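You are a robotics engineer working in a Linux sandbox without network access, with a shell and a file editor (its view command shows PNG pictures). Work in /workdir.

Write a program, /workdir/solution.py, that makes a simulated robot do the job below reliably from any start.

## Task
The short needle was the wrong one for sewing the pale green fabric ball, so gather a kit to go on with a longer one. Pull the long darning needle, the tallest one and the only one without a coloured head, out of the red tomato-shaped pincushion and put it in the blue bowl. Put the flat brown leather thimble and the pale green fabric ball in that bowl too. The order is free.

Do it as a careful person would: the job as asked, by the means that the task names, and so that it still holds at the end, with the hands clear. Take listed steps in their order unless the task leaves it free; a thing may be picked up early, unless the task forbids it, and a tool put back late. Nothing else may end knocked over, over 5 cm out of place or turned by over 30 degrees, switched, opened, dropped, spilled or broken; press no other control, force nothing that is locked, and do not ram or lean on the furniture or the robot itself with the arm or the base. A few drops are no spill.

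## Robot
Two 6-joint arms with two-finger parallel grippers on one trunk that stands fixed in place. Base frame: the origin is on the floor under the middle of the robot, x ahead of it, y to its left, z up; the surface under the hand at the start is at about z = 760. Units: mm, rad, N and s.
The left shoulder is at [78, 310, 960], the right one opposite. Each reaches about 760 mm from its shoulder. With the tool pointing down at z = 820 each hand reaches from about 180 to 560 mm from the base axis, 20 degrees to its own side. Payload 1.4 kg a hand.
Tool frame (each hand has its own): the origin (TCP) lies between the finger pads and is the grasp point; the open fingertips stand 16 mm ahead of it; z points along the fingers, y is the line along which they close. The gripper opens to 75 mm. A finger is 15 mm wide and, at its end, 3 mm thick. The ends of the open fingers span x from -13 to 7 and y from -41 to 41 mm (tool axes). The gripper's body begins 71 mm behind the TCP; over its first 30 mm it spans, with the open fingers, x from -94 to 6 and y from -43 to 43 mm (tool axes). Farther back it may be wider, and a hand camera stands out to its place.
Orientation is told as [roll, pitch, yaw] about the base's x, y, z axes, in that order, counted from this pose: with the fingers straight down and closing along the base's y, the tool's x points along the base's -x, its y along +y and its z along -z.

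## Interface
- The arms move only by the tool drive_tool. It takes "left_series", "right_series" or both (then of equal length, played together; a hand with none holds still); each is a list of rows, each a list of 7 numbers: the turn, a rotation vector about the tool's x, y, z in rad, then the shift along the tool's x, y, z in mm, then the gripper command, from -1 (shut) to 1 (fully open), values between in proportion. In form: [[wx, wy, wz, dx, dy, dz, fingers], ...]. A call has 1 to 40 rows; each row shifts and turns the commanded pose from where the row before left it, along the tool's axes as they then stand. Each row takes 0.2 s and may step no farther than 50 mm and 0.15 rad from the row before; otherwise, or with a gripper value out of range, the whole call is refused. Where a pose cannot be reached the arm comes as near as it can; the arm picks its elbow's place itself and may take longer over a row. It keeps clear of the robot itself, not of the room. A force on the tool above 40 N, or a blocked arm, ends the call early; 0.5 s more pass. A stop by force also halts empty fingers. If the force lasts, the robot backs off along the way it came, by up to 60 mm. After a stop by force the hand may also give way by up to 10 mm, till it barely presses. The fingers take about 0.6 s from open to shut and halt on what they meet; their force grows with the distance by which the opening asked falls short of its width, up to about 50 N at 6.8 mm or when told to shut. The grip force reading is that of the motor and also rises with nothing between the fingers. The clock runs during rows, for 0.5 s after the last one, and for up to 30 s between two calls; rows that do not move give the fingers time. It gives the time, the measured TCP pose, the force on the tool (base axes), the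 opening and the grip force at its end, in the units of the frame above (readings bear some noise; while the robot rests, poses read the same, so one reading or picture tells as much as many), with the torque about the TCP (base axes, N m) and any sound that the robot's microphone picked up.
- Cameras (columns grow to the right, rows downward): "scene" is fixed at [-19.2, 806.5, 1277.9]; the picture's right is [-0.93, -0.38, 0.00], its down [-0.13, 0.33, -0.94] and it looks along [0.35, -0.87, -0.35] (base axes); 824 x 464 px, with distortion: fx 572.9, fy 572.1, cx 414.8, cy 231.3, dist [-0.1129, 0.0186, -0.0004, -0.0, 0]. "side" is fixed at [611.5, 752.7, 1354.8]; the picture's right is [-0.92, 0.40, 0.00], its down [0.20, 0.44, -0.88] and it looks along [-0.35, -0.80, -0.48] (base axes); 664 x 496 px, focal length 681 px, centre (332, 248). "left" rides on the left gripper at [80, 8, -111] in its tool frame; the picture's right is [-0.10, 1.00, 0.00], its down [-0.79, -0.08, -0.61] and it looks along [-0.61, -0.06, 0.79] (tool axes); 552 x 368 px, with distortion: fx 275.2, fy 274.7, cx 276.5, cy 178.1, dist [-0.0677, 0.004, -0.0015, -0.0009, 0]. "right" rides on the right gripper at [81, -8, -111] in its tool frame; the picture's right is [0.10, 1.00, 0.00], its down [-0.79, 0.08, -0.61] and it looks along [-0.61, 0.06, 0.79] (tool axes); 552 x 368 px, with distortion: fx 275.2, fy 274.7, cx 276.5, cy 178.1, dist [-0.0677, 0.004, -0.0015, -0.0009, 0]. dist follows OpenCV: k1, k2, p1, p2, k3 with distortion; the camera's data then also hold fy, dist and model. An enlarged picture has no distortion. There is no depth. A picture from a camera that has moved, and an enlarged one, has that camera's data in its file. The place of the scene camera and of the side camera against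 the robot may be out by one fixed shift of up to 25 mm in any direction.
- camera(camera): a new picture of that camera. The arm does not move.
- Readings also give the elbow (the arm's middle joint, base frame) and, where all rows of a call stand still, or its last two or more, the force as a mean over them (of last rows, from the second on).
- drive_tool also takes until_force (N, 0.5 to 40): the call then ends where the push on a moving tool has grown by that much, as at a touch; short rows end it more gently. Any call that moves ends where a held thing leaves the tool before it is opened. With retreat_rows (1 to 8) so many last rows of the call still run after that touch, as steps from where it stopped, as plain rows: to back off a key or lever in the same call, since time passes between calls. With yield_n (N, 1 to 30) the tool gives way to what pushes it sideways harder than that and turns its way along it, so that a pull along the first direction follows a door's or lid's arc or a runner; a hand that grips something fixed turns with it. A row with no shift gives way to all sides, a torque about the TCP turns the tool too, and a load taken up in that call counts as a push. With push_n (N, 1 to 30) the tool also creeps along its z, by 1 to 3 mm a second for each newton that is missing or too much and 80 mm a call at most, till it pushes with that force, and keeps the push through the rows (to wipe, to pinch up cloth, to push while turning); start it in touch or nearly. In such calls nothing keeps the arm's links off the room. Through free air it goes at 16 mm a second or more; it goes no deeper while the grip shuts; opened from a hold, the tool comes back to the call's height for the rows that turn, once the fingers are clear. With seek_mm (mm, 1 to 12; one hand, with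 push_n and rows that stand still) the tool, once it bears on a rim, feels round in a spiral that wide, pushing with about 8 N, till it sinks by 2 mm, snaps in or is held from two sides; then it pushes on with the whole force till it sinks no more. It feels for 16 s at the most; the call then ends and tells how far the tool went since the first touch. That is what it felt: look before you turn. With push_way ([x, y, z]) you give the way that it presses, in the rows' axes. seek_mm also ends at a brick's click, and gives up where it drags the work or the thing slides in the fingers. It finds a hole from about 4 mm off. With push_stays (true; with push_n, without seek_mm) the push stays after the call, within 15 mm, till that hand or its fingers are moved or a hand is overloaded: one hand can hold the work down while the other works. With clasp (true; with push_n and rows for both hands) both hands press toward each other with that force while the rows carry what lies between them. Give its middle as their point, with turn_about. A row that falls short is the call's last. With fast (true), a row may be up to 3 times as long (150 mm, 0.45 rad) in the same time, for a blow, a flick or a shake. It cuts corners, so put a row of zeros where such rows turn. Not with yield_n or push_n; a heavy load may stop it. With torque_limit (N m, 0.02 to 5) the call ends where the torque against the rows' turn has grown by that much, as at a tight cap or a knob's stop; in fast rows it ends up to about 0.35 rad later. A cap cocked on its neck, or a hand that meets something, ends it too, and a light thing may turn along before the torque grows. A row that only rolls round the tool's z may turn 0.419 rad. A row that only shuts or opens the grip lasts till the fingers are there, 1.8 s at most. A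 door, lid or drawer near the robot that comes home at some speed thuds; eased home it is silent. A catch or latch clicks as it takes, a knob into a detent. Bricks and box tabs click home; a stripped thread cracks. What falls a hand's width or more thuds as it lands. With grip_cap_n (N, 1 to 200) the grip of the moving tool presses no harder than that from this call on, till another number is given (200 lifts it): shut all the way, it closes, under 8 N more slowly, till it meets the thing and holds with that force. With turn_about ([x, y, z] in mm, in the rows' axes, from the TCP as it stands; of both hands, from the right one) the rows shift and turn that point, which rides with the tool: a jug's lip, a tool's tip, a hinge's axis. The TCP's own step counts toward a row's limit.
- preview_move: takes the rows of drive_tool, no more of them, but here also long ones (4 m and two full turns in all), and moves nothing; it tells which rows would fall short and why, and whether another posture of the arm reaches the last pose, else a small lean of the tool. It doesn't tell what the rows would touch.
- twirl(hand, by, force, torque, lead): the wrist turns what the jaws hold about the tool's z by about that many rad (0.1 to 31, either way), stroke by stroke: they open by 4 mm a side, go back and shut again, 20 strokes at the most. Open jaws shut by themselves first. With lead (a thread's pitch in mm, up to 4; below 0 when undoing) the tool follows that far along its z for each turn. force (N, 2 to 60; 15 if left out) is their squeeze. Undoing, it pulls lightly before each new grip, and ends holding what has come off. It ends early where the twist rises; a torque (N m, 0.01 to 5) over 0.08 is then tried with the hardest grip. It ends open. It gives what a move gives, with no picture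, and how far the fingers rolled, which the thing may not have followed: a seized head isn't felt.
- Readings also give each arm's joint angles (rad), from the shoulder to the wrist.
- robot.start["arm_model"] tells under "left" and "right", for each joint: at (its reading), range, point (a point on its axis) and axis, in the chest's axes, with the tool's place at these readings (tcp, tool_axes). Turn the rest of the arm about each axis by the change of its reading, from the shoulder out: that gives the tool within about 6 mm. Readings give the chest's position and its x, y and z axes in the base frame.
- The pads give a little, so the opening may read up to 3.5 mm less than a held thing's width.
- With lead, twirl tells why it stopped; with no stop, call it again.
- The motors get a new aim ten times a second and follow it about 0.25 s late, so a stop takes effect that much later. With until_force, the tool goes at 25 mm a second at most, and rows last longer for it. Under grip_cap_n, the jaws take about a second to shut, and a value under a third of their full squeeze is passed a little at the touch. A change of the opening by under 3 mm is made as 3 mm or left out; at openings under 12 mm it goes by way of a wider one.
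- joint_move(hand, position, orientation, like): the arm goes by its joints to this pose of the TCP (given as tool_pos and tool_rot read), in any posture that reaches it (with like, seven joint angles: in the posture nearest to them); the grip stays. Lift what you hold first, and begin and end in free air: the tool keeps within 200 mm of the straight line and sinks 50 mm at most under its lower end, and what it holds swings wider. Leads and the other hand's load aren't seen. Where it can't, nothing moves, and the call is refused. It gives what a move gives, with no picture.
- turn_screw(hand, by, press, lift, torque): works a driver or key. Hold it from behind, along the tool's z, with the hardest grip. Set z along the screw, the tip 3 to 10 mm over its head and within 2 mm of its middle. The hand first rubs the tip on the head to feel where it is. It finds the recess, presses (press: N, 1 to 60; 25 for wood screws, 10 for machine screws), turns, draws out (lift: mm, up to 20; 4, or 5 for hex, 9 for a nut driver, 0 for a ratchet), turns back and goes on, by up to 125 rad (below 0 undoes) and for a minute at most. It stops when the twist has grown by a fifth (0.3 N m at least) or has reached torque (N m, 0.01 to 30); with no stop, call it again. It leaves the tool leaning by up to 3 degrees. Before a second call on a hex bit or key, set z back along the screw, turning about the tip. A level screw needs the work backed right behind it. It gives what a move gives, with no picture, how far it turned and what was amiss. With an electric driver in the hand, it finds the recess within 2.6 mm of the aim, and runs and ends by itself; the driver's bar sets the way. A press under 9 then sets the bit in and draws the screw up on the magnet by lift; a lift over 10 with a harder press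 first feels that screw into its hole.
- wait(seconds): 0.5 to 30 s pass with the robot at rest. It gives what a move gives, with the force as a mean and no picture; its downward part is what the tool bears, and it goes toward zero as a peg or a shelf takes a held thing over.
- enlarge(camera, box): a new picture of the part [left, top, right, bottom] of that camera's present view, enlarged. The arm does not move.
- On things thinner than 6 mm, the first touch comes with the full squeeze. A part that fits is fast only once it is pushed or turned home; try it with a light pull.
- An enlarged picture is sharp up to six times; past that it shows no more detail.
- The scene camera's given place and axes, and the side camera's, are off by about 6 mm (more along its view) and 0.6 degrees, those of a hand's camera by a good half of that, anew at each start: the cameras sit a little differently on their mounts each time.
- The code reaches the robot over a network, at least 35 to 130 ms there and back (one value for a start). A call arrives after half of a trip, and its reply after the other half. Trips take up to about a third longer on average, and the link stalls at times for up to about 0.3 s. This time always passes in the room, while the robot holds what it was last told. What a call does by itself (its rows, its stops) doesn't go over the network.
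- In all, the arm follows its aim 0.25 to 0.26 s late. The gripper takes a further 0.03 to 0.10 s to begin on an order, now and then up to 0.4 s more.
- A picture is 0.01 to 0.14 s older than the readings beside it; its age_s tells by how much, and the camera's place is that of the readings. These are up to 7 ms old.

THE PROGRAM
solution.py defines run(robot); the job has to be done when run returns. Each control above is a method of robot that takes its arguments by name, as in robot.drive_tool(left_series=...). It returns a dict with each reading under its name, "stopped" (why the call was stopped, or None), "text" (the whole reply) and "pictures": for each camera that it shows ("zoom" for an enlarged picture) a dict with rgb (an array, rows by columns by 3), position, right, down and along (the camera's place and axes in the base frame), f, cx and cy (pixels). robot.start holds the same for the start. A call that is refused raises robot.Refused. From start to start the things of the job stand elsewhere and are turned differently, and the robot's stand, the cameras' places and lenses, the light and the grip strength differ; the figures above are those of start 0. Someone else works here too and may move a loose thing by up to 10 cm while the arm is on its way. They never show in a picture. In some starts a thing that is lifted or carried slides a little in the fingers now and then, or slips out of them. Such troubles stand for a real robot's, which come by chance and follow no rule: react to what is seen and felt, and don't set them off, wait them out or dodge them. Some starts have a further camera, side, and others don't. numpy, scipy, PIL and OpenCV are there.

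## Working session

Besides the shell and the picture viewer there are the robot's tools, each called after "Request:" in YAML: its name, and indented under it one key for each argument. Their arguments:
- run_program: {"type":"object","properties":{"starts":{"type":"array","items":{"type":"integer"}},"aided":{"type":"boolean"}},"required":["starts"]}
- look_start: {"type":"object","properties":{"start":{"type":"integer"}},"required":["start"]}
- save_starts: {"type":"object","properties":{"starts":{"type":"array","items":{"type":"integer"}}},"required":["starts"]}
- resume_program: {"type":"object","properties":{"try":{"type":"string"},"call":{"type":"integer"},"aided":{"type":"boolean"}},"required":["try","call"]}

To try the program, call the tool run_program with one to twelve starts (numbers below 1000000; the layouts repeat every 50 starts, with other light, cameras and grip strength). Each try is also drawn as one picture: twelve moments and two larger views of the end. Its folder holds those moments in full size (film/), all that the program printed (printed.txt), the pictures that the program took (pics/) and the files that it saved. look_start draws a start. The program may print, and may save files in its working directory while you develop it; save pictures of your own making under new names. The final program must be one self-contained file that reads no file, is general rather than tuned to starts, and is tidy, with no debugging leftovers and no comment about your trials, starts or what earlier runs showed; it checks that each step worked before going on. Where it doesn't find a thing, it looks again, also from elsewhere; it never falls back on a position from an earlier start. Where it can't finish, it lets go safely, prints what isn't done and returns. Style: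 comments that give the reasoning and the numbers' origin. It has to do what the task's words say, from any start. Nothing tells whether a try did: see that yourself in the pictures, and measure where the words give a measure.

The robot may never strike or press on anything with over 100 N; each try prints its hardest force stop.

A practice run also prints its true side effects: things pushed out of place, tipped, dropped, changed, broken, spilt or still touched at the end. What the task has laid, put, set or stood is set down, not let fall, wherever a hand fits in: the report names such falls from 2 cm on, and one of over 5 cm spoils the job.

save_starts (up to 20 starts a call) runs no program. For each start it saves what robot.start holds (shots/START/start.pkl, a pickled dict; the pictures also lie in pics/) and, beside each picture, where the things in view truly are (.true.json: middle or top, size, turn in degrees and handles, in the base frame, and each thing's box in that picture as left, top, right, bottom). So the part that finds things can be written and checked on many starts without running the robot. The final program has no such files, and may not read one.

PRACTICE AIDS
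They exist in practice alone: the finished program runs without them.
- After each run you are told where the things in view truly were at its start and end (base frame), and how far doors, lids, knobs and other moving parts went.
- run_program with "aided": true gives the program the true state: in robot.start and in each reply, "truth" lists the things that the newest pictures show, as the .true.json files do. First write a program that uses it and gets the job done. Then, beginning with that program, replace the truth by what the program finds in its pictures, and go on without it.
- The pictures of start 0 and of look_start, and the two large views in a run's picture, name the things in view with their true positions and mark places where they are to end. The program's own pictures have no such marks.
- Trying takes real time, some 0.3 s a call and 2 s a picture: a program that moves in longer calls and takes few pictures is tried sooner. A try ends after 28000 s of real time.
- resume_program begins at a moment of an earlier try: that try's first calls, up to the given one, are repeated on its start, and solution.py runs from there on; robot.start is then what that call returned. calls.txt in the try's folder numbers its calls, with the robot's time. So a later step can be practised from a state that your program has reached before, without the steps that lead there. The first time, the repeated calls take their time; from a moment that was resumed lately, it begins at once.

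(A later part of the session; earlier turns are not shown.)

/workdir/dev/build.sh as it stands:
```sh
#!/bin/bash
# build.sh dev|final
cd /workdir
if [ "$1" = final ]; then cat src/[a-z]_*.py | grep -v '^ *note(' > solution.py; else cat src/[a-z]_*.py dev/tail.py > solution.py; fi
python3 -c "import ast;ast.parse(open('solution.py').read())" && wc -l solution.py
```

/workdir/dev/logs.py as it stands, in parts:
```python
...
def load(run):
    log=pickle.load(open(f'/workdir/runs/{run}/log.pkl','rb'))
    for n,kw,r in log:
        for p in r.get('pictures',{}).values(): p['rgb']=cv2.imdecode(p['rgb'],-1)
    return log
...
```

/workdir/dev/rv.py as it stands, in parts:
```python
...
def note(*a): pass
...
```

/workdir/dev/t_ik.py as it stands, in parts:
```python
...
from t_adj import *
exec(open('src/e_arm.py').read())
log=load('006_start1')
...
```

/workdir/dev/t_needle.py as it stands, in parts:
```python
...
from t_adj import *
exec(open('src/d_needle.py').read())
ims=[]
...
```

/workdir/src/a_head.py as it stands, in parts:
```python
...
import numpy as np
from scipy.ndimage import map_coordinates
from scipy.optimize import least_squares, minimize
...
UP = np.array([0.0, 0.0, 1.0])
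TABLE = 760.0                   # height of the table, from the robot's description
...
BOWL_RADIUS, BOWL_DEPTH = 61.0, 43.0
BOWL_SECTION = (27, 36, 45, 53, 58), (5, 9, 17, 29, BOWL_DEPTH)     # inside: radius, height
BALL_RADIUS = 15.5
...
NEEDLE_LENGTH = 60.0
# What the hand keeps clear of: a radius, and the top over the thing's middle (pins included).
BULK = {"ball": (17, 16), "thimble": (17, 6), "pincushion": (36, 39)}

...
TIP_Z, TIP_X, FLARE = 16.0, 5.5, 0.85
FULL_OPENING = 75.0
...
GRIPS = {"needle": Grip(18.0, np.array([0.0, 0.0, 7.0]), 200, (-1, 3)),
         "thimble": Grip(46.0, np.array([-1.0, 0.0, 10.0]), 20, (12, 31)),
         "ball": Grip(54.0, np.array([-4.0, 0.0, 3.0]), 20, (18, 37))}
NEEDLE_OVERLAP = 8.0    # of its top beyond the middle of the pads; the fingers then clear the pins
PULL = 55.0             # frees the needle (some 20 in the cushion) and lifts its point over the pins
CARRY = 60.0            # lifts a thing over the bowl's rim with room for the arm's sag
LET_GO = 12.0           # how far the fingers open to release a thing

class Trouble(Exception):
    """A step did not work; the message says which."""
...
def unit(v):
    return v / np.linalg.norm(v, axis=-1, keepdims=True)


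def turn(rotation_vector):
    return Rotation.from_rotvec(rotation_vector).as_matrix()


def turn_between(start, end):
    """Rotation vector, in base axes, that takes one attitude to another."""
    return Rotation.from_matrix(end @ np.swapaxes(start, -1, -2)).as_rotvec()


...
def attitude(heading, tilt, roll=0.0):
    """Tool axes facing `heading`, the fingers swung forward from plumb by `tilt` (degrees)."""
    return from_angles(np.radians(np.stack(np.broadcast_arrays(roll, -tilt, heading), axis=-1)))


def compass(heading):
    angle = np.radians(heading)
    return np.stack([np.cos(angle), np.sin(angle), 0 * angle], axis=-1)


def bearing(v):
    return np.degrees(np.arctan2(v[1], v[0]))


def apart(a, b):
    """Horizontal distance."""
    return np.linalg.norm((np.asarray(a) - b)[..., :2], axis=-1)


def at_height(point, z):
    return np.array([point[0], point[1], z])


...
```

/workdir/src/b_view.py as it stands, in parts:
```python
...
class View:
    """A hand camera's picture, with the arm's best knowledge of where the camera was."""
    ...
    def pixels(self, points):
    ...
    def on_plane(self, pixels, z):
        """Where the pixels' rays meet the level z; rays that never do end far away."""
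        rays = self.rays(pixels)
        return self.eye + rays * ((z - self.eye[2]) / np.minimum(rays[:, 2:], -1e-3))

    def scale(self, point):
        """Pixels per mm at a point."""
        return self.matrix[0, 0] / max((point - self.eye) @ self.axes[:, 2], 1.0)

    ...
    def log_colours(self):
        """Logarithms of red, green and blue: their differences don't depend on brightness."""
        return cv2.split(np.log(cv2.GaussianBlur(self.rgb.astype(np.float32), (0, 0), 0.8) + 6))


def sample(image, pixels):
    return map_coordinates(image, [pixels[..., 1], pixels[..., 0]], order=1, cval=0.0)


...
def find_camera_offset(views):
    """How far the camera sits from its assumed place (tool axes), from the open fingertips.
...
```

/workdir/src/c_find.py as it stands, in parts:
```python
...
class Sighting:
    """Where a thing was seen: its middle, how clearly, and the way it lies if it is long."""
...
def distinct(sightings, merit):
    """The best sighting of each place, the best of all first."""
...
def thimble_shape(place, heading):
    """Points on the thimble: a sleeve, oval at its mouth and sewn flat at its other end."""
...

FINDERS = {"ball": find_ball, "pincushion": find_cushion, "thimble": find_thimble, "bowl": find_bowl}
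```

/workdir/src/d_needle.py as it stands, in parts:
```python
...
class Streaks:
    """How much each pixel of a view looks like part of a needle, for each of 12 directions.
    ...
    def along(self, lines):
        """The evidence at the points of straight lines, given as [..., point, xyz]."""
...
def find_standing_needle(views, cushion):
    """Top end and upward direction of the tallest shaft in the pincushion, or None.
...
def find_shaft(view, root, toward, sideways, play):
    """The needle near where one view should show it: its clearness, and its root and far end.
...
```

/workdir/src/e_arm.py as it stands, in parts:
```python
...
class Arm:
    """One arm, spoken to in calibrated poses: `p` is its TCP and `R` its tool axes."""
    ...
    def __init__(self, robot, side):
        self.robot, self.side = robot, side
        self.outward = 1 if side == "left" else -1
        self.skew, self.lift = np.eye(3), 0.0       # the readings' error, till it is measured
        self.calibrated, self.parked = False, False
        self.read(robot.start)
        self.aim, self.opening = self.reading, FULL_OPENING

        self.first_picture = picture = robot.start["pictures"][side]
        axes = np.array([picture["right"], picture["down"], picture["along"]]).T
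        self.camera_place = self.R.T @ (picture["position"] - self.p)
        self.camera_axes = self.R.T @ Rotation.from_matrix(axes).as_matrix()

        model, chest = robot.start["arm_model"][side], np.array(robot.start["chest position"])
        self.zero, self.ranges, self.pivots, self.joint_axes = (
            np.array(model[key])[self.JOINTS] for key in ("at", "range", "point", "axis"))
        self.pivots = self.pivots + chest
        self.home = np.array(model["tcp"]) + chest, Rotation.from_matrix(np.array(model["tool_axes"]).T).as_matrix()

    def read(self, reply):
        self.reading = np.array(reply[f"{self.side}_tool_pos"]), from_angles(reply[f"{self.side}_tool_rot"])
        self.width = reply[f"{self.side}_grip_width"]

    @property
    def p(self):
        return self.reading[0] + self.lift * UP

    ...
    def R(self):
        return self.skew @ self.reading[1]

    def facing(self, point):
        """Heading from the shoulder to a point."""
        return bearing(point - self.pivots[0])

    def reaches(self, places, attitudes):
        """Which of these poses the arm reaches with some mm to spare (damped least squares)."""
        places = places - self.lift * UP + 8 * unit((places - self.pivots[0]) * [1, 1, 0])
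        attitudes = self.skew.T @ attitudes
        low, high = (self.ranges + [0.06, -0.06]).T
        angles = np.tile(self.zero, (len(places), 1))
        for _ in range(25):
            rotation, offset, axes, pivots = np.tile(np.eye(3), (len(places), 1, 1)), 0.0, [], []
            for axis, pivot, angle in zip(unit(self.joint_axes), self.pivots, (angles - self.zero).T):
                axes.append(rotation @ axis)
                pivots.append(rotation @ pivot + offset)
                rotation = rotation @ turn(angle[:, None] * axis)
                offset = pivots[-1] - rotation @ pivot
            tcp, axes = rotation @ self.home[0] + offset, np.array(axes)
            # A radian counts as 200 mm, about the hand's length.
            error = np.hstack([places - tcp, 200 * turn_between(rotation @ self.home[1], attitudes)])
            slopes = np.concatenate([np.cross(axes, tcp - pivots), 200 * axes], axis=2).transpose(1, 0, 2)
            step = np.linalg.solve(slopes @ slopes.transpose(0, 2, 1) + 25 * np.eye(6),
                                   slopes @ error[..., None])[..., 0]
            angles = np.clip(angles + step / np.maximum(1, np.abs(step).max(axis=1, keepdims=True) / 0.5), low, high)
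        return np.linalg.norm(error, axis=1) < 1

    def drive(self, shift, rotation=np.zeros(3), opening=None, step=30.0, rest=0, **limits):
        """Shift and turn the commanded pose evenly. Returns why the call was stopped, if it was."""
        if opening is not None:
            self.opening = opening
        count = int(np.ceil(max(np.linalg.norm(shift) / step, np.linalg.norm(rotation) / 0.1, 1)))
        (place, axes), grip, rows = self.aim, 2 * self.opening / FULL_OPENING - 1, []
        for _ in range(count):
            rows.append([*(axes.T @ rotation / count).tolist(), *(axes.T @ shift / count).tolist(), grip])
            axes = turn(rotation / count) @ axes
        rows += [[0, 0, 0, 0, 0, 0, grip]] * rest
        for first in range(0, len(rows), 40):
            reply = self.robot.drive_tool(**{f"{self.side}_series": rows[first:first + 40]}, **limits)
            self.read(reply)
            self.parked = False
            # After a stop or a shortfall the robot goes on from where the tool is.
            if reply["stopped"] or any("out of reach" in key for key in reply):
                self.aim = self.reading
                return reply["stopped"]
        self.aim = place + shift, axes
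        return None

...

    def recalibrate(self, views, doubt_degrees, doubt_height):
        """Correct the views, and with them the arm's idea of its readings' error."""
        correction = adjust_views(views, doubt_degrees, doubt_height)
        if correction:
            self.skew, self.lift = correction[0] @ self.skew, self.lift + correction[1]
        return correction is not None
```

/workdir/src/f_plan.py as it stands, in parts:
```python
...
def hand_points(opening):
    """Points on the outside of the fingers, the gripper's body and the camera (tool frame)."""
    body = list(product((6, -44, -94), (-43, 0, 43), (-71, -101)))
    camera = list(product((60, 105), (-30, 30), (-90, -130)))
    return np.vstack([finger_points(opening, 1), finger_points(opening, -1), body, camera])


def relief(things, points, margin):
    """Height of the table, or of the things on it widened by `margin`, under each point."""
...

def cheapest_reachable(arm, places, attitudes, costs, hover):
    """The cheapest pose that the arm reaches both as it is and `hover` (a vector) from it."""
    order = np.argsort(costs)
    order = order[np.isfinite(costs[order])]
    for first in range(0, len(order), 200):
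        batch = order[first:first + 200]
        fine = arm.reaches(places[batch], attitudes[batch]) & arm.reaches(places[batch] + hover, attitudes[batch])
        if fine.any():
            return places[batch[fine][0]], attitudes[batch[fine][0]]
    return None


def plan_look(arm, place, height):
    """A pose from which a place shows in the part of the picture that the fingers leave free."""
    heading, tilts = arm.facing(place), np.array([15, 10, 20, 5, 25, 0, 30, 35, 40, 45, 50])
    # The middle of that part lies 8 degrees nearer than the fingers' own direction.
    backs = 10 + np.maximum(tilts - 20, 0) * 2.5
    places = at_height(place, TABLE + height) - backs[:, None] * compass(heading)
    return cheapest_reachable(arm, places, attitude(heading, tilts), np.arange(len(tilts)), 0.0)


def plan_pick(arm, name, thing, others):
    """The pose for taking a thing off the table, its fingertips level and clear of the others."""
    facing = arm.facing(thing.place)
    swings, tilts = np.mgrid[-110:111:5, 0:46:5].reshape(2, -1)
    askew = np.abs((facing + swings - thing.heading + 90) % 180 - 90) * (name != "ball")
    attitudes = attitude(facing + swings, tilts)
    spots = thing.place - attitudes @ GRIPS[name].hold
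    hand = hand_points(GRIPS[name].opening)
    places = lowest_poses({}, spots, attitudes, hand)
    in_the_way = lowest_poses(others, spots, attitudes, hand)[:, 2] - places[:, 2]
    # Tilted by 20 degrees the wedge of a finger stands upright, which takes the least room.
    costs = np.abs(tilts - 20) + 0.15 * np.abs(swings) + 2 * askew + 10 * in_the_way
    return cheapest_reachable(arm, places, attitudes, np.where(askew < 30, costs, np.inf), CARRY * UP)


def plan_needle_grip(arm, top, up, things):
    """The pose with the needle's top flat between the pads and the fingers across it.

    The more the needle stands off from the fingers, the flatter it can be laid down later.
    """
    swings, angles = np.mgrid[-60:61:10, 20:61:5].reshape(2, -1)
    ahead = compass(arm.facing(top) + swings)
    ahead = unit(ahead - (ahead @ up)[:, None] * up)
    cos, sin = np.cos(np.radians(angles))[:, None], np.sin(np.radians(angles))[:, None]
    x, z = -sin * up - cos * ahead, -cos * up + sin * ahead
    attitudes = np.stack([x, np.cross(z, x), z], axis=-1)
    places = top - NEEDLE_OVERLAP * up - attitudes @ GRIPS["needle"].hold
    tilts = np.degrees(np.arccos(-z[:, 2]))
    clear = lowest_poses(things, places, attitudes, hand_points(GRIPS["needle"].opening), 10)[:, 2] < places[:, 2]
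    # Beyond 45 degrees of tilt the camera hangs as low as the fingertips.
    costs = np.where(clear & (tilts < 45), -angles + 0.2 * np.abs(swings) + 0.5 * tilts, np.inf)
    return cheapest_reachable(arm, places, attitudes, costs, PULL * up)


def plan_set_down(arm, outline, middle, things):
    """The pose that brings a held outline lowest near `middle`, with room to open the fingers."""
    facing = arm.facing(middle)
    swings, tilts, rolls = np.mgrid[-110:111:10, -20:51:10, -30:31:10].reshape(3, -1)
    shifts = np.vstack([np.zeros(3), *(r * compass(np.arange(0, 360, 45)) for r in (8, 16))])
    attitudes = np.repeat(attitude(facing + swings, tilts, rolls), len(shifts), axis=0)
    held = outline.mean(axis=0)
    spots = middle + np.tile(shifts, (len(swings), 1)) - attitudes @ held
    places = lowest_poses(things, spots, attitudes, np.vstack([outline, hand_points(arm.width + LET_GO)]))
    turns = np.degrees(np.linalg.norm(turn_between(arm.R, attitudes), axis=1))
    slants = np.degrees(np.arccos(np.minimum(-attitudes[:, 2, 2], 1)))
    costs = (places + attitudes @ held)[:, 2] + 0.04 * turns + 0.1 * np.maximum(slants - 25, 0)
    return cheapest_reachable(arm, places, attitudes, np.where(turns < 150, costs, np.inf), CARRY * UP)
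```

View /workdir/dev/m.png

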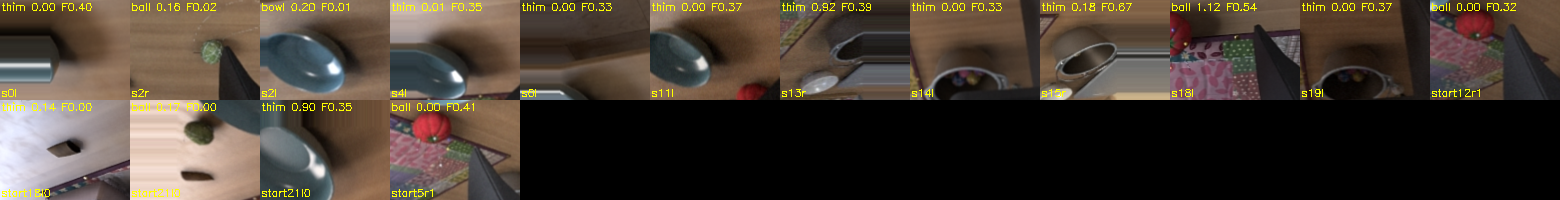

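```bash
cd /workdir; python3 - <<'E'
import re
s=open('src/c_find.py').read()
s=re.sub(r'        s = (Sighting\(.*?\)); s\.dbg = .*\n        yield s\n',r'        yield \1\n',s)
s=s.replace('''FINDERS =''','''def find_in_bowl(view, bowl, name):
    """The ball or the thimble among the bowl's blue, by colour alone: one may half hide the other."""
    red, green, blue = view.log_colours()
    coloured = (green - blue > 0.1) & ((red - green < 0.08) if name == "ball" else (red - green > 0.14))
    inside = np.zeros(red.shape, np.uint8)
    cv2.fillConvexPoly(inside, view.pixels(bowl + (BOWL_RADIUS - 9) * compass(np.arange(0, 360, 10))).astype(np.int32), 1)
    mask = cv2.morphologyEx(coloured * inside * view.free(), cv2.MORPH_OPEN, np.ones((3, 3)))
    z = TABLE + BOWL_SECTION[1][0] + BULK[name][1]
    area = mask.sum() / view.scale(at_height(bowl, z)) ** 2
    note("in bowl", name, area)
    if area < 200:      # mm^2, a quarter of either thing
        return None
    return Sighting(view.on_plane(np.argwhere(mask).mean(axis=0)[::-1], z)[0], 1.0)


def bowl_shows(view, bowl):
    """Whether the picture is blue where the inner wall of a bowl at this place would be."""
    red, _, blue = view.log_colours()
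    wall = view.pixels(np.vstack([at_height(bowl, TABLE + height) + radius * compass(np.arange(0, 360, 10))
                                  for radius, height in zip(*BOWL_SECTION)][:-1]))
    shown = sample(view.free().astype(np.float32), wall) > 0.9
    note("bowl shows", shown.sum(), np.mean(sample(blue - red, wall[shown]) > 0))
    return np.sum(sample(blue - red, wall[shown]) > 0) >= 0.5 * shown.sum()


FINDERS =''')
open('src/c_find.py','w').write(s)

s=open('src/a_head.py').read()
s=s.replace("BOWL_SECTION = (27, 36, 45, 53, 58), (5, 9, 17, 29, BOWL_DEPTH)","BOWL_SECTION = (24, 34, 44, 52, 58), (6.5, 11, 19, 30, BOWL_DEPTH)")
s=s.replace('''BULK = {"ball": (17, 16), "thimble": (17, 6), "pincushion": (36, 39)}''','''BULK = {"ball": (17, 16), "thimble": (17, 7), "pincushion": (36, 39), "needle": (0, 0)}''')
s=s.replace("PULL = 55.0             # frees the needle (some 20 in the cushion) and lifts its point over the pins","PULL = 70.0             # frees the needle (20 in the cushion) and lifts its point over the pins")
s=s.replace("LET_GO = 12.0 ","LET_GO = 14.0 ")
s=s.replace('''CARRY = 60.0 ''','''TRAVEL = TABLE + 115    # an empty hand at this height clears all things, the needle too (80)
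CARRY = 60.0 ''')
open('src/a_head.py','w').write(s)

s=open('src/d_needle.py').read()
s+='''

def find_lying_needle(view, middle, radius):
    """A straight streak of the needle's length, lying level with `middle` and within `radius` of it."""
    streaks = Streaks(view, middle)
    near = np.zeros(view.rgb.shape[:2], np.uint8)
    cv2.fillConvexPoly(near, view.pixels(middle + radius * compass(np.arange(0, 360, 10))).astype(np.int32), 1)
    third = view.scale(middle) * NEEDLE_LENGTH / 3
    pieces = cv2.HoughLinesP((streaks.maps.max(axis=0) > 0.4) * near, 1, np.pi / 360, int(third / 2),
                             minLineLength=third, maxLineGap=third / 5)
    if pieces is None:
        return None
    ends = view.on_plane(pieces.reshape(-1, 2), middle[2]).reshape(-1, 2, 3)
    headings = bearing((ends[:, 1] - ends[:, 0]).T)[:, None] + np.arange(-3, 3.1, 0.5)
    ways = compass(headings.ravel())
    lines = np.repeat(ends.mean(axis=1), headings.shape[1], axis=0)[:, None] + np.arange(-70, 71)[:, None] * ways[:, None]
    # A needle ends; the mat's edge and the quilt's seams go on beyond its length.
    pattern = np.r_[np.full(12, -1 / 24), np.zeros(6), np.full(55, 1 / 55), np.zeros(6), np.full(12, -1 / 24)]
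    scores = correlate1d(streaks.along(lines), pattern, axis=1, mode="constant")
    line, point = np.unravel_index(scores.argmax(), scores.shape)
    note("lying needle", scores.max(), lines[line, point], bearing(ways[line]), len(pieces))
    return Sighting(lines[line, point], scores.max(), bearing(ways[line])) if scores.max() > 0.4 else None
'''
open('src/d_needle.py','w').write(s)
s=open('src/a_head.py').read()
s=s.replace("from scipy.ndimage import map_coordinates","from scipy.ndimage import correlate1d, map_coordinates")
open('src/a_head.py','w').write(s)

s=open('src/e_arm.py').read()
s=s.replace('''        self.width = reply[f"{self.side}_grip_width"]
''','''        self.width, self.squeeze = reply[f"{self.side}_grip_width"], reply[f"{self.side}_grasp_force"]
''')
s=s.replace('''    def reaches(self, places, attitudes):
        """Which of these poses the arm reaches with some mm to spare (damped least squares)."""
        places = places - self.lift * UP + 8 * unit((places - self.pivots[0]) * [1, 1, 0])''','''    def reaches(self, places, attitudes, spare):
        """Which of these poses the arm reaches with so many mm to spare (damped least squares)."""
        places = places - self.lift * UP + spare * unit((places - self.pivots[0]) * [1, 1, 0])''')
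a=s.index('    def drive('); b=s.index('    def recalibrate')
s=s[:a]+'''    def play(self, rows, **options):
        """Run rows, with the fingers as last set. Returns why the call was stopped, if it was."""
        fingers = 2 * self.opening / FULL_OPENING - 1
        series = [[*map(float, row), fingers] for row in rows]
        reply = self.robot.drive_tool(**{f"{self.side}_series": series}, **options)
        self.read(reply)
        self.parked = False
        # After a stop, a shortfall or a push the robot goes on from about where the tool is.
        if reply["stopped"] or "push_n" in options or any("out of reach" in key for key in reply):
            self.aim = self.reading
        return reply["stopped"]

    def drive(self, shift, rotation=np.zeros(3), speed=120.0):
        """Shift and turn the commanded pose, easing in and out: a sudden end sets the hand swaying."""
        seconds = max(np.linalg.norm(shift) / speed, np.linalg.norm(rotation) / 0.4)
        count = int(np.clip(np.ceil(seconds / 0.2) + 1, 2, 40))
        (place, axes), rows = self.aim, []
        for share in np.diff(-np.cos(np.linspace(0, np.pi, count + 1))) / 2:
            rows.append(np.r_[axes.T @ rotation, axes.T @ shift] * share)
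            axes = turn(rotation * share) @ axes
        self.aim = place + shift, axes
        return self.play(rows)

    def move(self, place, axes=None, speed=120.0):
        """Go straight to a pose; friction leaves the tool a few mm short of it."""
        rotation = np.zeros(3) if axes is None else turn_between(self.aim[1], self.skew.T @ axes)
        return self.drive(place - self.lift * UP - self.aim[0], rotation, speed)

    def creep(self, place, tolerance):
        """Go to a place exactly, by asking again for what the readings show to be missing."""
        for _ in range(4):
            if np.linalg.norm(place - self.p) < tolerance:
                break
            stopped = self.drive(place - self.p, speed=30)
            if stopped:
                return stopped
        return None

    def touch_down(self):
        """Sink till something bears the hand, up to about 30 mm.

        Joint friction swings the force reading by 10 N, so a stop on force would often come
        in free air; the robot's own pressing allows for the friction.
        """
        return self.play(np.zeros((10, 6)), push_n=2, push_way=(-self.R[2]).tolist())

    def grip(self, opening, force=200):
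        self.opening = opening
        return self.play(np.zeros((4, 6)), grip_cap_n=force)

    def rest(self):
        """Let the hand come to rest; its sway blurs the camera's place but hardly shows in the readings."""
        self.read(self.robot.wait(seconds=0.5))

    def look(self):
        self.rest()
        return View(self.robot.camera(camera=self.side)["pictures"][self.side], self)

    def look_closely(self, middle, half_width):
        """An enlarged picture that takes in `half_width` mm to each side of a point."""
        self.rest()
        whole = View(self.first_picture, self)
        size = np.array(whole.rgb.shape[1::-1])
        half = size / 2 * np.clip(2 * half_width * whole.scale(middle) / size[0], 0.2, 0.95)
        centre = np.clip(whole.pixels(middle), half, size - half)
        box = np.r_[centre - half, centre + half].round().astype(int).tolist()
        return View(self.robot.enlarge(camera=self.side, box=box)["pictures"]["zoom"], self)

'''+s[b:]
open('src/e_arm.py','w').write(s)

s=open('src/f_plan.py').read()
a=s.index('def cheapest_reachable'); b=s.index('def plan_pick')
s=s[:a]+'''def cheapest_reachable(arm, places, attitudes, costs, hover):
    """The cheapest pose that the arm reaches both as it is and `hover` (a vector) from it.

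    An arm stretched to its last 35 mm moves jerkily, which counts 8 against a pose.
    """
    best, order = (np.inf, None), np.argsort(costs)
    for batch in np.array_split(order, len(order) // 200 + 1):
        if costs[batch[0]] >= best[0]:
            break
        just, easily = (arm.reaches(places[batch], attitudes[batch], spare)
                        & arm.reaches(places[batch] + hover, attitudes[batch], spare) for spare in (8, 35))
        totals = np.where(just, costs[batch] + 8 * ~easily, np.inf)
        if totals.min() < best[0]:
            index = batch[totals.argmin()]
            best = totals.min(), (places[index], attitudes[index])
    return best[1]


def plan_look(arm, place):
    """A pose above the things that points at a place, which then shows clear of the fingers."""
    tilts = np.arange(0, 51, 5)
    attitudes = attitude(arm.facing(place), tilts)
    fingers = attitudes[:, :, 2]
    places = place + fingers * (TRAVEL + 15 - place[2]) / fingers[:, 2:]
    return cheapest_reachable(arm, places, attitudes, 0.2 * np.abs(tilts - 10), 0.0)


'''+s[b:]
s=s.replace('''    costs = np.abs(tilts - 20) + 0.15''','''    costs = np.abs(tilts - (0 if name == "needle" else 20)) + 0.15''')
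s=s.replace("    return cheapest_reachable(arm, places, attitudes, costs, PULL * up)","    return cheapest_reachable(arm, places, attitudes, costs, (PULL + 10) * up)")
s=s.replace('''    costs = (places + attitudes @ held)[:, 2] + 0.04 * turns + 0.1 * np.maximum(slants - 25, 0)
    return cheapest_reachable(arm, places, attitudes, np.where(turns < 150, costs, np.inf), CARRY * UP)''','''    costs = (places + attitudes @ held)[:, 2] + 0.04 * turns + 0.1 * np.maximum(slants - 25, 0)
    costs = np.where(turns < 150, costs, np.inf).reshape(-1, len(shifts))
    lowest = np.arange(len(costs)) * len(shifts) + costs.argmin(axis=1)
    return cheapest_reachable(arm, places[lowest], attitudes[lowest], costs.min(axis=1), CARRY * UP)''')
s+='''

def outline_of(name, thing):
    """Points on the outside of a thing as it lies."""
    if name == "ball":
        return thing.place + BALL_RADIUS * unit(np.array([d for d in product((-1.0, 0, 1), repeat=3) if any(d)]))
    if name == "thimble":
        return thimble_shape(thing.place, thing.heading)
    return thing.place + np.linspace(-0.5, 0.5, 7)[:, None] * NEEDLE_LENGTH * compass(thing.heading)
'''
open('src/f_plan.py','w').write(s)
E
cat > src/g_job.py <<'E'

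# ------------------------------------------------------------------------------ the job

# Places to look from, for the left hand (the right one mirrors them): x, y, z, heading, tilt.
# The survey's three face the quilt alike and lie well apart, as the calibration needs.
SURVEY = (300, 170, 1000, -10, 10), (380, 150, 970, -10, 25), (350, 40, 980, -20, 20)
SEARCH = ((240, 190, 950, -10, 0), (260, 30, 950, -35, 0), (320, 320, 950, 0, 10),
          (430, 240, 930, 0, 25), (430, 60, 930, -25, 30))
PARK = 270, 400, 990, 0, 0
CLEARLY = 0.35          # a finder's score for a thing seen from close by; look-alikes stay below
ATTEMPTS = 6

Load = namedtuple("Load", "arm name outline")       # a held thing; the outline is in the tool frame


def best_sightings(name, views):
    """Different places where the views show a thing, the best agreed first."""
    seen = [list(FINDERS[name](view)) for view in views]

    def agreement(sighting):
        return sighting.score * (1 + sighting.whole) + sum(
            max((s.score for s in others if apart(s.place, sighting.place) < 20), default=0) for others in seen)

    return distinct(sum(seen, []), agreement)


class Job:
    def __init__(self, robot):
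        self.arms = [Arm(robot, side) for side in ("left", "right")]
        self.things = {}            # the latest sighting of each thing, by name
        self.load = None
        self.needle_lost_at = None  # set once the needle is known to be out of the pincushion

    # -------------------------------------------------------------------------- getting about

    def holding(self):
        """Whether the load is still between the fingers."""
        arm, name, outline = self.load
        if name != "needle":
            return GRIPS[name].widths[0] < arm.width < GRIPS[name].widths[1]
        # The fingers read shut on a needle too, but they squeeze some 7 N harder than on nothing.
        return arm.squeeze > arm.empty_squeeze + 3 or self.needle_shows(arm, outline)

    def check(self, stopped):
        """To be called on the result of each move."""
        if self.load and not self.holding():
            arm, name, _ = self.load
            self.load = None
            self.things[name] = Sighting(at_height(arm.p, TABLE + BULK[name][1]), 0.0)
            raise Trouble(f"the {name} is not in the fingers")
        if stopped:
            raise Trouble(stopped)

    def travel(self, arm, place, axes):
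        """Move above the things, first straight up if the hand is down among them."""
        if arm.p[2] < TRAVEL - 15:
            self.check(arm.move(at_height(arm.p, TRAVEL)))
        if not self.load:
            arm.opening = FULL_OPENING
        self.check(arm.move(place, axes))

    def visit(self, arm, x, y, z, heading, tilt):
        self.travel(arm, np.array([x, y * arm.outward, z]), attitude(heading * arm.outward, tilt))

    def park(self, arm):
        if not arm.parked:
            self.visit(arm, *PARK)
            arm.parked = True

    def take_turn(self, arm):
        """Make way for this arm, and calibrate it if it has not worked yet."""
        for other in self.arms:
            if other is not arm:
                self.park(other)
        if not arm.calibrated:
            self.calibrate(arm)

    def look_from(self, arm, outlooks):
        views = []
        for outlook in outlooks:
            self.visit(arm, *outlook)
            views.append(arm.look())
        return views

    def calibrate(self, arm):
        """Measure the errors of the camera's mount and of the readings, and note what is in view."""
        views = self.look_from(arm, SURVEY)
        offset = find_camera_offset(views)
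        if offset is not None:
            arm.camera_place = arm.camera_place + offset
            for view in views:
                view.eye = view.eye + view.tool @ offset
        ok = arm.recalibrate(views, doubt_degrees=4, doubt_height=8)
        note("skew", arm.side, ok, np.degrees(turn_between(np.eye(3), arm.skew)), arm.lift, "offset", offset)
        arm.grip(0.0)
        arm.empty_squeeze, arm.calibrated = arm.squeeze, True
        for name in FINDERS:
            found = best_sightings(name, views)
            note("survey", name, [(s.place, s.score) for s in found[:3]])
            if found and found[0].score > 0.5 and name not in self.things:
                self.things[name] = found[0]

    def handiest(self, *places):
        """The loaded arm, or else the one with the shorter way to the farthest of these places."""
        if self.load:
            return self.load.arm
        return min(self.arms, key=lambda arm: max(apart(place, arm.pivots[0]) for place in places))

    # -------------------------------------------------------------------------- finding

    def sight(self, arm, name, near):
        """Take a picture from where the hand is, and note the thing if it shows clearly near a place."""
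        if name == "needle":
            found = find_lying_needle(arm.look_closely(near, 80), near, 100)
        else:
            found = [s for s in best_sightings(name, [arm.look()]) if apart(s.place, near) < 140]
            note("sight", name, [(s.place, s.score, s.heading, s.whole) for s in found[:3]])
            found = next((s for s in found if s.score > CLEARLY), None)
        if found:
            self.things[name] = found
        return found

    def inspect(self, arm, name, place):
        """Look at a place from close above, and again if the thing lies off to one side."""
        for _ in range(3):
            pose = plan_look(arm, place)
            if pose is None:
                return None
            self.take_turn(arm)
            self.travel(arm, *pose)
            thing = self.sight(arm, name, place)
            if thing is None or (thing.whole and apart(thing.place, place) < 35):
                break
            place = thing.place
        return thing

    def leads(self, name):
        """Places worth a close look: where the thing was last, then what wider searches show."""
        if name in self.things:
            last = self.things[name].place
            yield last
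            if name == "needle":    # too fine to show from afar, but it does not roll far
                yield from (last + 70 * compass(heading) for heading in range(0, 360, 60))
                return
        for outlooks, arm in product((SURVEY, SEARCH), [self.load.arm] if self.load else self.arms[::-1]):
            self.take_turn(arm)
            yield from (s.place for s in best_sightings(name, self.look_from(arm, outlooks))[:2])

    def locate(self, name):
        """Find a thing; returns the arm that is to deal with it, now above it."""
        for place in self.leads(name):
            arm = self.handiest(place, self.things["bowl"].place) if "bowl" in self.things else self.handiest(place)
            if self.inspect(arm, name, place):
                return arm
        raise Trouble(f"the {name} is nowhere to be seen")

    def others(self, *names):
        return {name: thing for name, thing in self.things.items() if name not in names}

    def in_bowl(self, arm, name):
        """Look into the bowl for a thing."""
        if not self.inspect(arm, "bowl", self.things["bowl"].place):
            arm = self.locate("bowl")
        bowl = self.things["bowl"].place
        if name == "needle":
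            floor = at_height(bowl, TABLE + BOWL_SECTION[1][0] + 1)
            found = find_lying_needle(arm.look_closely(floor, 75), floor, 40)
        else:
            found = find_in_bowl(arm.look(), bowl, name)
        if found:
            self.things[name] = found
        return found is not None

    # -------------------------------------------------------------------------- taking

    def pick_up(self, arm, name):
        """Take a thing off the table."""
        grip = GRIPS[name]
        for _ in range(4):
            thing = self.things[name]
            pose = plan_pick(arm, name, thing, self.others(name))
            if pose is None:
                raise Trouble(f"the {name} is out of reach")
            place, axes = pose
            self.travel(arm, at_height(place, TRAVEL - 10), axes)
            self.check(arm.move(place + CARRY * UP, speed=60))
            # Seen with the hand already turned, most of the readings' error drops out of the aim.
            seen = self.sight(arm, name, thing.place)
            if seen is None:
                raise Trouble(f"the {name} is no longer where it was")
            if seen.whole and apart(seen.place, thing.place) < 15 and abs((seen.heading - thing.heading + 90) % 180 - 90) < 15:
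                break
        place = place + seen.place - thing.place
        arm.opening = grip.opening
        self.check(arm.move(place + 30 * UP, speed=50) or arm.creep(place + 12 * UP, 2.5) or arm.touch_down())
        note("touch", name, arm.p - place)
        if abs(arm.p[2] - place[2]) > 10:
            raise Trouble(f"the fingers did not get down beside the {name}")
        arm.lift += place[2] - arm.p[2]     # the table gives a truer height than the pictures
        arm.grip(0.0, grip.force)
        note("grip", name, arm.width, arm.squeeze, arm.p - place)
        self.load = Load(arm, name, (outline_of(name, self.things.pop(name)) - place) @ arm.R)
        self.check(arm.move(arm.p + CARRY * UP, speed=50))

    def measure_needle(self, arm):
        """The standing needle's top and direction, from enlarged pictures taken 50 mm apart."""
        cushion = self.things["pincushion"].place
        heading = arm.facing(cushion)
        middle, views = at_height(cushion, TRAVEL + 10) - 20 * compass(heading), []
        for aside in (50, 0, -50):
            self.travel(arm, middle + aside * compass(heading + 90), attitude(heading, 30))
            views.append(arm.look_closely(cushion + 30 * UP, 70))
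        ok = arm.recalibrate(views, doubt_degrees=2, doubt_height=6)
        note("skew", arm.side, ok, np.degrees(turn_between(np.eye(3), arm.skew)), arm.lift)
        needle = find_standing_needle(views, cushion)
        note("needle", needle)
        if needle is None:
            raise Trouble("the pictures show no needle in the pincushion")
        return needle

    def pull_needle(self, arm):
        """Take the needle by its top and draw it out along its own line."""
        top, up = self.measure_needle(arm)
        pose = plan_needle_grip(arm, top, up, self.others("pincushion"))
        if pose is None:
            raise Trouble("the needle is out of reach")
        place, axes = pose
        self.travel(arm, place + 55 * up, axes)
        arm.opening = GRIPS["needle"].opening
        self.check(arm.move(place + 28 * up, speed=30))
        # One more look, now from the side and with the hand turned as it will grip.
        view = arm.look_closely(top - 5 * up, 45)
        clearness, end = find_shaft(view, top - 28 * up, top - 4 * up, view.axes[:, 0], play=10)
        note("shaft", clearness, (end - top) @ axes, "tilt", np.degrees(np.arccos(-axes[2, 2])), bearing(axes[:, 2]))
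        if clearness < 0.5 or np.linalg.norm(end - top) > 14:
            raise Trouble("the needle is no longer where it was")
        place = place + end - top
        self.check(arm.drive(place + 8 * up - arm.p, speed=30) or arm.creep(place, 1.2))
        note("at needle", (arm.p - place) @ axes)
        arm.grip(0.0, GRIPS["needle"].force)
        note("squeeze", arm.squeeze, arm.empty_squeeze)
        outline = (end - np.linspace(0, NEEDLE_LENGTH, 7)[:, None] * up - arm.p) @ arm.R * [1, 0, 1]
        self.load = Load(arm, "needle", outline)
        self.check(arm.drive((PULL + 10) * up, speed=25))       # 10 go into turning the friction round
        note("pulled", (arm.p - place - PULL * up) @ axes, arm.squeeze, self.needle_shows(arm, outline))

    def needle_shows(self, arm, outline):
        """Whether the hand's camera sees the needle standing out from the fingertips."""
        needle = arm.p + outline @ arm.R.T
        point = max(needle[[0, -1]], key=lambda end: end @ arm.R[:, 0])     # the end on the camera's side
        root = needle[np.abs(outline[:, 0] - TIP_X - 3).argmin()]
        view = arm.look_closely((root + point) / 2, 45)
        clearness, _ = find_shaft(view, root, root + 0.7 * (point - root), arm.R[:, 1], play=3)
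        note("in hand", clearness)
        return clearness > 0.5

    def take(self, name):
        if name == "needle" and "needle" not in self.things:
            self.pull_needle(self.locate("pincushion"))
        else:
            self.pick_up(self.locate(name), name)

    # -------------------------------------------------------------------------- putting

    def bring_over(self, middle):
        """Carry the load to just above the rim's height over a place; returns the pose to go down to."""
        arm, _, outline = self.load
        pose = plan_set_down(arm, outline, middle, self.things)
        if pose is None:
            return None
        place, axes = pose
        lowest = (np.vstack([outline, hand_points(arm.width)]) @ axes[2]).min()
        hover = at_height(place, TABLE + CARRY - lowest)
        if arm.p[2] > hover[2] + 20:        # from over the pincushion: clear its pins first
            self.check(arm.move(at_height(hover, arm.p[2]), axes, speed=80))
        self.check(arm.move(hover, axes, speed=80))
        return place

    def lower(self, place):
        arm = self.load.arm
        self.check(arm.move(place + 30 * UP, speed=40) or arm.drive(place + 14 * UP - arm.p, speed=30))

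    def release(self):
        """Set the load down on whatever is under it, open a little and draw back."""
        arm, name, outline = self.load
        before = arm.p
        arm.touch_down()
        note("down", name, arm.p - before, "middle z", (arm.p + arm.R @ outline.mean(axis=0))[2], arm.width, arm.squeeze)
        self.load = None
        self.things[name] = Sighting(arm.p + arm.R @ outline.mean(axis=0), 0.0)
        arm.grip(arm.width + LET_GO)
        self.check(arm.move(arm.p + CARRY * UP, speed=50))

    def lay_aside(self):
        """Lay the load on free table in the middle, where both hands reach."""
        spots = np.array([(x, y, TABLE) for x in (380, 420, 460) for y in range(-160, 161, 20)], float)
        free = relief(self.things, spots, 60) == TABLE
        place = self.bring_over(spots[np.argmin(np.abs(spots[:, 1]) + 1000 * ~free)])
        if place is not None:
            self.lower(place)
        self.release()

    def put_in_bowl(self):
        arm, name, _ = self.load
        for _ in range(4):
            bowl = self.things["bowl"]
            place = self.bring_over(bowl.place)
            if place is None:
                self.lay_aside()
                raise Trouble(f"the {arm.side} hand does not reach the bowl")
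            seen = self.sight(arm, "bowl", bowl.place)
            if seen is None:
                self.locate("bowl")
            elif apart(seen.place, bowl.place) < 20:
                place = place + seen.place - bowl.place
                note("set down", name, place - seen.place, "axes z", arm.R[:, 2], "x", arm.R[:, 0])
                self.lower(place)
                if bowl_shows(arm.look(), seen.place):
                    return self.release()
                self.check(arm.move(place + CARRY * UP, speed=50))
        raise Trouble("the bowl does not stay in view")

    # -------------------------------------------------------------------------- the whole

    def bring(self, name):
        """Get one thing into the bowl, starting over after each mishap; returns whether it is there."""
        for attempt in range(ATTEMPTS):
            try:
                self.take_turn(self.load.arm if self.load else self.arms[name != "needle"])
                if "bowl" not in self.things:
                    self.locate("bowl")
                bowl = self.things["bowl"].place
                if not self.load and name in self.things and apart(self.things[name].place, bowl) < 2 * BOWL_RADIUS \
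                        and self.in_bowl(self.handiest(bowl), name):
                    return True
                if not self.load:
                    self.take(name)
                arm = self.load.arm
                self.put_in_bowl()
                if self.in_bowl(arm, name):
                    return True
                raise Trouble("it does not show in the bowl")
            except Trouble as trouble:
                print(f"{name}, attempt {attempt + 1}: {trouble}")
                note("TROUBLE", name, trouble)
        if self.load:
            self.lay_aside()
        return False


def run(robot):
    job = Job(robot)
    missing = [name for name in ("needle", "thimble", "ball") if not job.bring(name)]
    for arm in job.arms:
        job.park(arm)
    print(f"Not in the bowl: {', '.join(missing)}." if missing else "All three things are in the bowl.")
E
sed -i 's/        self.calibrated, self.parked = False, False/        self.calibrated, self.parked, self.empty_squeeze = False, False, 0.0/' src/e_arm.py
dev/build.sh dev
```

```text
1263 solution.py
```

Request:
run_program:
  starts: [2,4,5,12]
  aided: true

```text
start 2: the program ran to its end; ended at 424 s after 286 calls; force stops 0; side effects: thimble on the floor; darning needle on the floor; scrap bowl was pushed out of place; picture: runs/010_start2/film.png
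truly, at the start (base frame, mm): scrap bowl middle [403.0, 94.0, 782.0], turned 48.0 degrees; leather thimble middle [490.0, -228.0, 766.0], turned -144.0 degrees; fabric ball middle [430.0, -80.0, 775.0], turned -90.0 degrees
truly, at the end (base frame, mm): long darning needle middle [40.0, 562.0, 0.0], turned -60.0 degrees; scrap bowl middle [-100.0, 452.0, 22.0], turned 74.0 degrees; leather thimble middle [-28.0, 534.0, 4.0], turned -102.0 degrees; fabric ball middle [384.0, -8.0, 776.0], turned -74.0 degrees; glass-headed pin middle [543.0, 209.0, 802.0], turned -19.0 degrees; glass-headed pin middle [559.0, 220.0, 804.0], turned -71.0 degrees; glass-headed pin middle [548.0, 190.0, 804.0], turned 32.0 degrees; glass-headed pin middle [562.0, 178.0, 802.0], turned 83.0 degrees; pincushion middle [566.0, 201.0, 782.0], turned 92.0 degrees; glass-headed pin middle [589.0, 203.0, 802.0], turned -174.0 degrees; glass-headed pin middle [580.0, 186.0, 804.0], turned 135.0 degrees
truly, parts that move: bail of the pot of finished beads turns from 0 (shut) to 165 (open) degrees: -0 at the start, -0 to -0 on the way, -0 at the end; sewing box lid turns from 0 (shut) to 93 (open) degrees: -0 at the start, -0 to -0 on the way, -0 at the end; second drawer of the notions chest slides from 0 (shut) to 140 (open) mm: 0 at the start, 0 to 0 on the way, 0 at the end; top drawer of the notions chest slides from 0 (shut) to 140 (open) mm: 0 at the start, 0 to 0 on the way, 0 at the end; third drawer of the notions chest slides from 0 (shut) to 140 (open) mm: 0 at the start, 0 to 0 on the way, 0 at the end; bottom drawer of the notions chest slides from 0 (shut) to 140 (open) mm: 0 at the start, 0 to 0 on the way, 0 at the end
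ball, attempt 1: the bowl does not stay in view
ball, attempt 2: the bowl is nowhere to be seen
ball, attempt 3: the bowl is nowhere to be seen
ball, attempt 4: the bowl is nowhere to be seen
ball, attempt 5: the bowl is nowhere to be seen
ball, attempt 6: the bowl is nowhere to be seen
Not in the bowl: ball.

start 4: the program ran to its end; ended at 202 s after 141 calls; force stops 0; side effects: none; picture: runs/010_start4/film.png
truly, at the start (base frame, mm): scrap bowl middle [488.0, -6.0, 782.0], turned 92.0 degrees; leather thimble middle [551.0, -184.0, 766.0], turned -97.0 degrees; fabric ball middle [430.0, -130.0, 775.0], turned -90.0 degrees; finished fabric bead middle [655.0, 479.0, 777.0], turned -90.0 degrees
truly, at the end (base frame, mm): long darning needle middle [483.0, 46.0, 767.0], turned -104.0 degrees; scrap bowl middle [484.0, 41.0, 782.0], turned 107.0 degrees; leather thimble middle [474.0, 54.0, 774.0], turned -144.0 degrees; fabric ball middle [498.0, 40.0, 783.0], turned -107.0 degrees; glass-headed pin middle [542.0, 160.0, 802.0], turned -16.0 degrees; glass-headed pin middle [548.0, 142.0, 804.0], turned 36.0 degrees; pincushion middle [565.0, 153.0, 782.0], turned 96.0 degrees; glass-headed pin middle [563.0, 130.0, 802.0], turned 87.0 degrees; glass-headed pin middle [587.0, 158.0, 802.0], turned -170.0 degrees; glass-headed pin middle [580.0, 140.0, 804.0], turned 139.0 degrees; finished fabric bead middle [655.0, 479.0, 777.0], turned -90.0 degrees
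truly, parts that move: bail of the pot of finished beads turns from 0 (shut) to 165 (open) degrees: -0 at the start, -0 to -0 on the way, -0 at the end; sewing box lid turns from 0 (shut) to 93 (open) degrees: -0 at the start, -0 to -0 on the way, -0 at the end; top drawer of the notions chest slides from 0 (shut) to 140 (open) mm: 0 at the start, 0 to 0 on the way, 0 at the end; bail of the small aluminium pot turns from 0 (shut) to 165 (open) degrees: -0 at the start, -0 to -0 on the way, -0 at the end
All three things are in the bowl.

start 5: the program ran to its end; ended at 180 s after 118 calls; force stops 0; side effects: none; picture: runs/010_start5/film.png
truly, at the start (base frame, mm): scrap bowl middle [439.0, 84.0, 782.0], turned -121.0 degrees; leather thimble middle [568.0, -128.0, 766.0], turned -1.0 degrees; fabric ball middle [430.0, -130.0, 775.0], turned -90.0 degrees
truly, at the end (base frame, mm): long darning needle middle [450.0, 81.0, 767.0], turned -136.0 degrees; scrap bowl middle [444.0, 85.0, 782.0], turned -108.0 degrees; leather thimble middle [446.0, 99.0, 773.0], turned -9.0 degrees; fabric ball middle [454.0, 74.0, 783.0], turned -117.0 degrees; glass-headed pin middle [541.0, 160.0, 802.0], turned -17.0 degrees; glass-headed pin middle [555.0, 172.0, 804.0], turned -68.0 degrees; glass-headed pin middle [546.0, 142.0, 804.0], turned 35.0 degrees; pincushion middle [563.0, 153.0, 782.0], turned 95.0 degrees; glass-headed pin middle [586.0, 157.0, 802.0], turned -171.0 degrees
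truly, parts that move: sewing box lid turns from 0 (shut) to 93 (open) degrees: -0 at the start, -0 to -0 on the way, -0 at the end
All three things are in the bowl.

start 12: the program ran to its end; ended at 1003 s after 728 calls; force stops 0; side effects: thimble on the floor; thimble was dropped, not set down; leather thimble was let fall 97 cm into its place; picture: runs/010_start12/film.png
truly, at the start (base frame, mm): scrap bowl middle [529.0, 4.0, 782.0], turned -171.0 degrees; leather thimble middle [509.0, -293.0, 766.0], turned -79.0 degrees; fabric ball middle [430.0, -130.0, 775.0], turned -90.0 degrees
truly, at the end (base frame, mm): long darning needle middle [535.0, 5.0, 767.0], turned -94.0 degrees; scrap bowl middle [531.0, 6.0, 782.0], turned -166.0 degrees; leather thimble middle [51.0, -297.0, 4.0], turned -126.0 degrees; fabric ball middle [382.0, -11.0, 775.0], turned -93.0 degrees; glass-headed pin middle [544.0, 163.0, 802.0], turned -19.0 degrees; glass-headed pin middle [559.0, 175.0, 804.0], turned -70.0 degrees; glass-headed pin middle [549.0, 144.0, 804.0], turned 33.0 degrees; pincushion middle [566.0, 155.0, 782.0], turned 93.0 degrees; glass-headed pin middle [563.0, 132.0, 802.0], turned 84.0 degrees; glass-headed pin middle [589.0, 158.0, 802.0], turned -173.0 degrees; glass-headed pin middle [580.0, 141.0, 804.0], turned 136.0 degrees
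truly, parts that move: sewing box lid turns from 0 (shut) to 93 (open) degrees: -0 at the start, -0 to -0 on the way, -0 at the end; second drawer of the notions chest slides from 0 (shut) to 140 (open) mm: 0 at the start, 0 to 0 on the way, 0 at the end; third drawer of the notions chest slides from 0 (shut) to 140 (open) mm: 0 at the start, 0 to 0 on the way, 0 at the end; top drawer of the notions chest slides from 0 (shut) to 140 (open) mm: 0 at the start, 0 to 0 on the way, 0 at the end; lid of the recipe box turns from 0 (shut) to 110 (open) degrees: -0 at the start, -0 to -0 on the way, -0 at the end; bottom drawer of the notions chest slides from 0 (shut) to 140 (open) mm: 0 at the start, 0 to 0 on the way, 0 at the end; bail of the pot of finished beads turns from 0 (shut) to 165 (open) degrees: -0 at the start, -0 to -0 on the way, -0 at the end; craft scale tare button slides from 0 (shut) to 2 (open) mm: -0 at the start, -0 to -0 on the way, -0 at the end
thimble, attempt 1: the thimble is not in the fingers
thimble, attempt 2: the thimble is nowhere to be seen
thimble, attempt 3: the thimble is nowhere to be seen
thimble, attempt 4: the thimble is nowhere to be seen
thimble, attempt 5: the thimble is nowhere to be seen
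thimble, attempt 6: the thimble is nowhere to be seen
ball, attempt 1: the bowl is nowhere to be seen
ball, attempt 2: the bowl is nowhere to be seen
ball, attempt 3: the bowl is nowhere to be seen
ball, attempt 4: the bowl is nowhere to be seen
ball, attempt 5: the bowl is nowhere to be seen
ball, attempt 6: the bowl is nowhere to be seen
Not in the bowl: thimble, ball.
```

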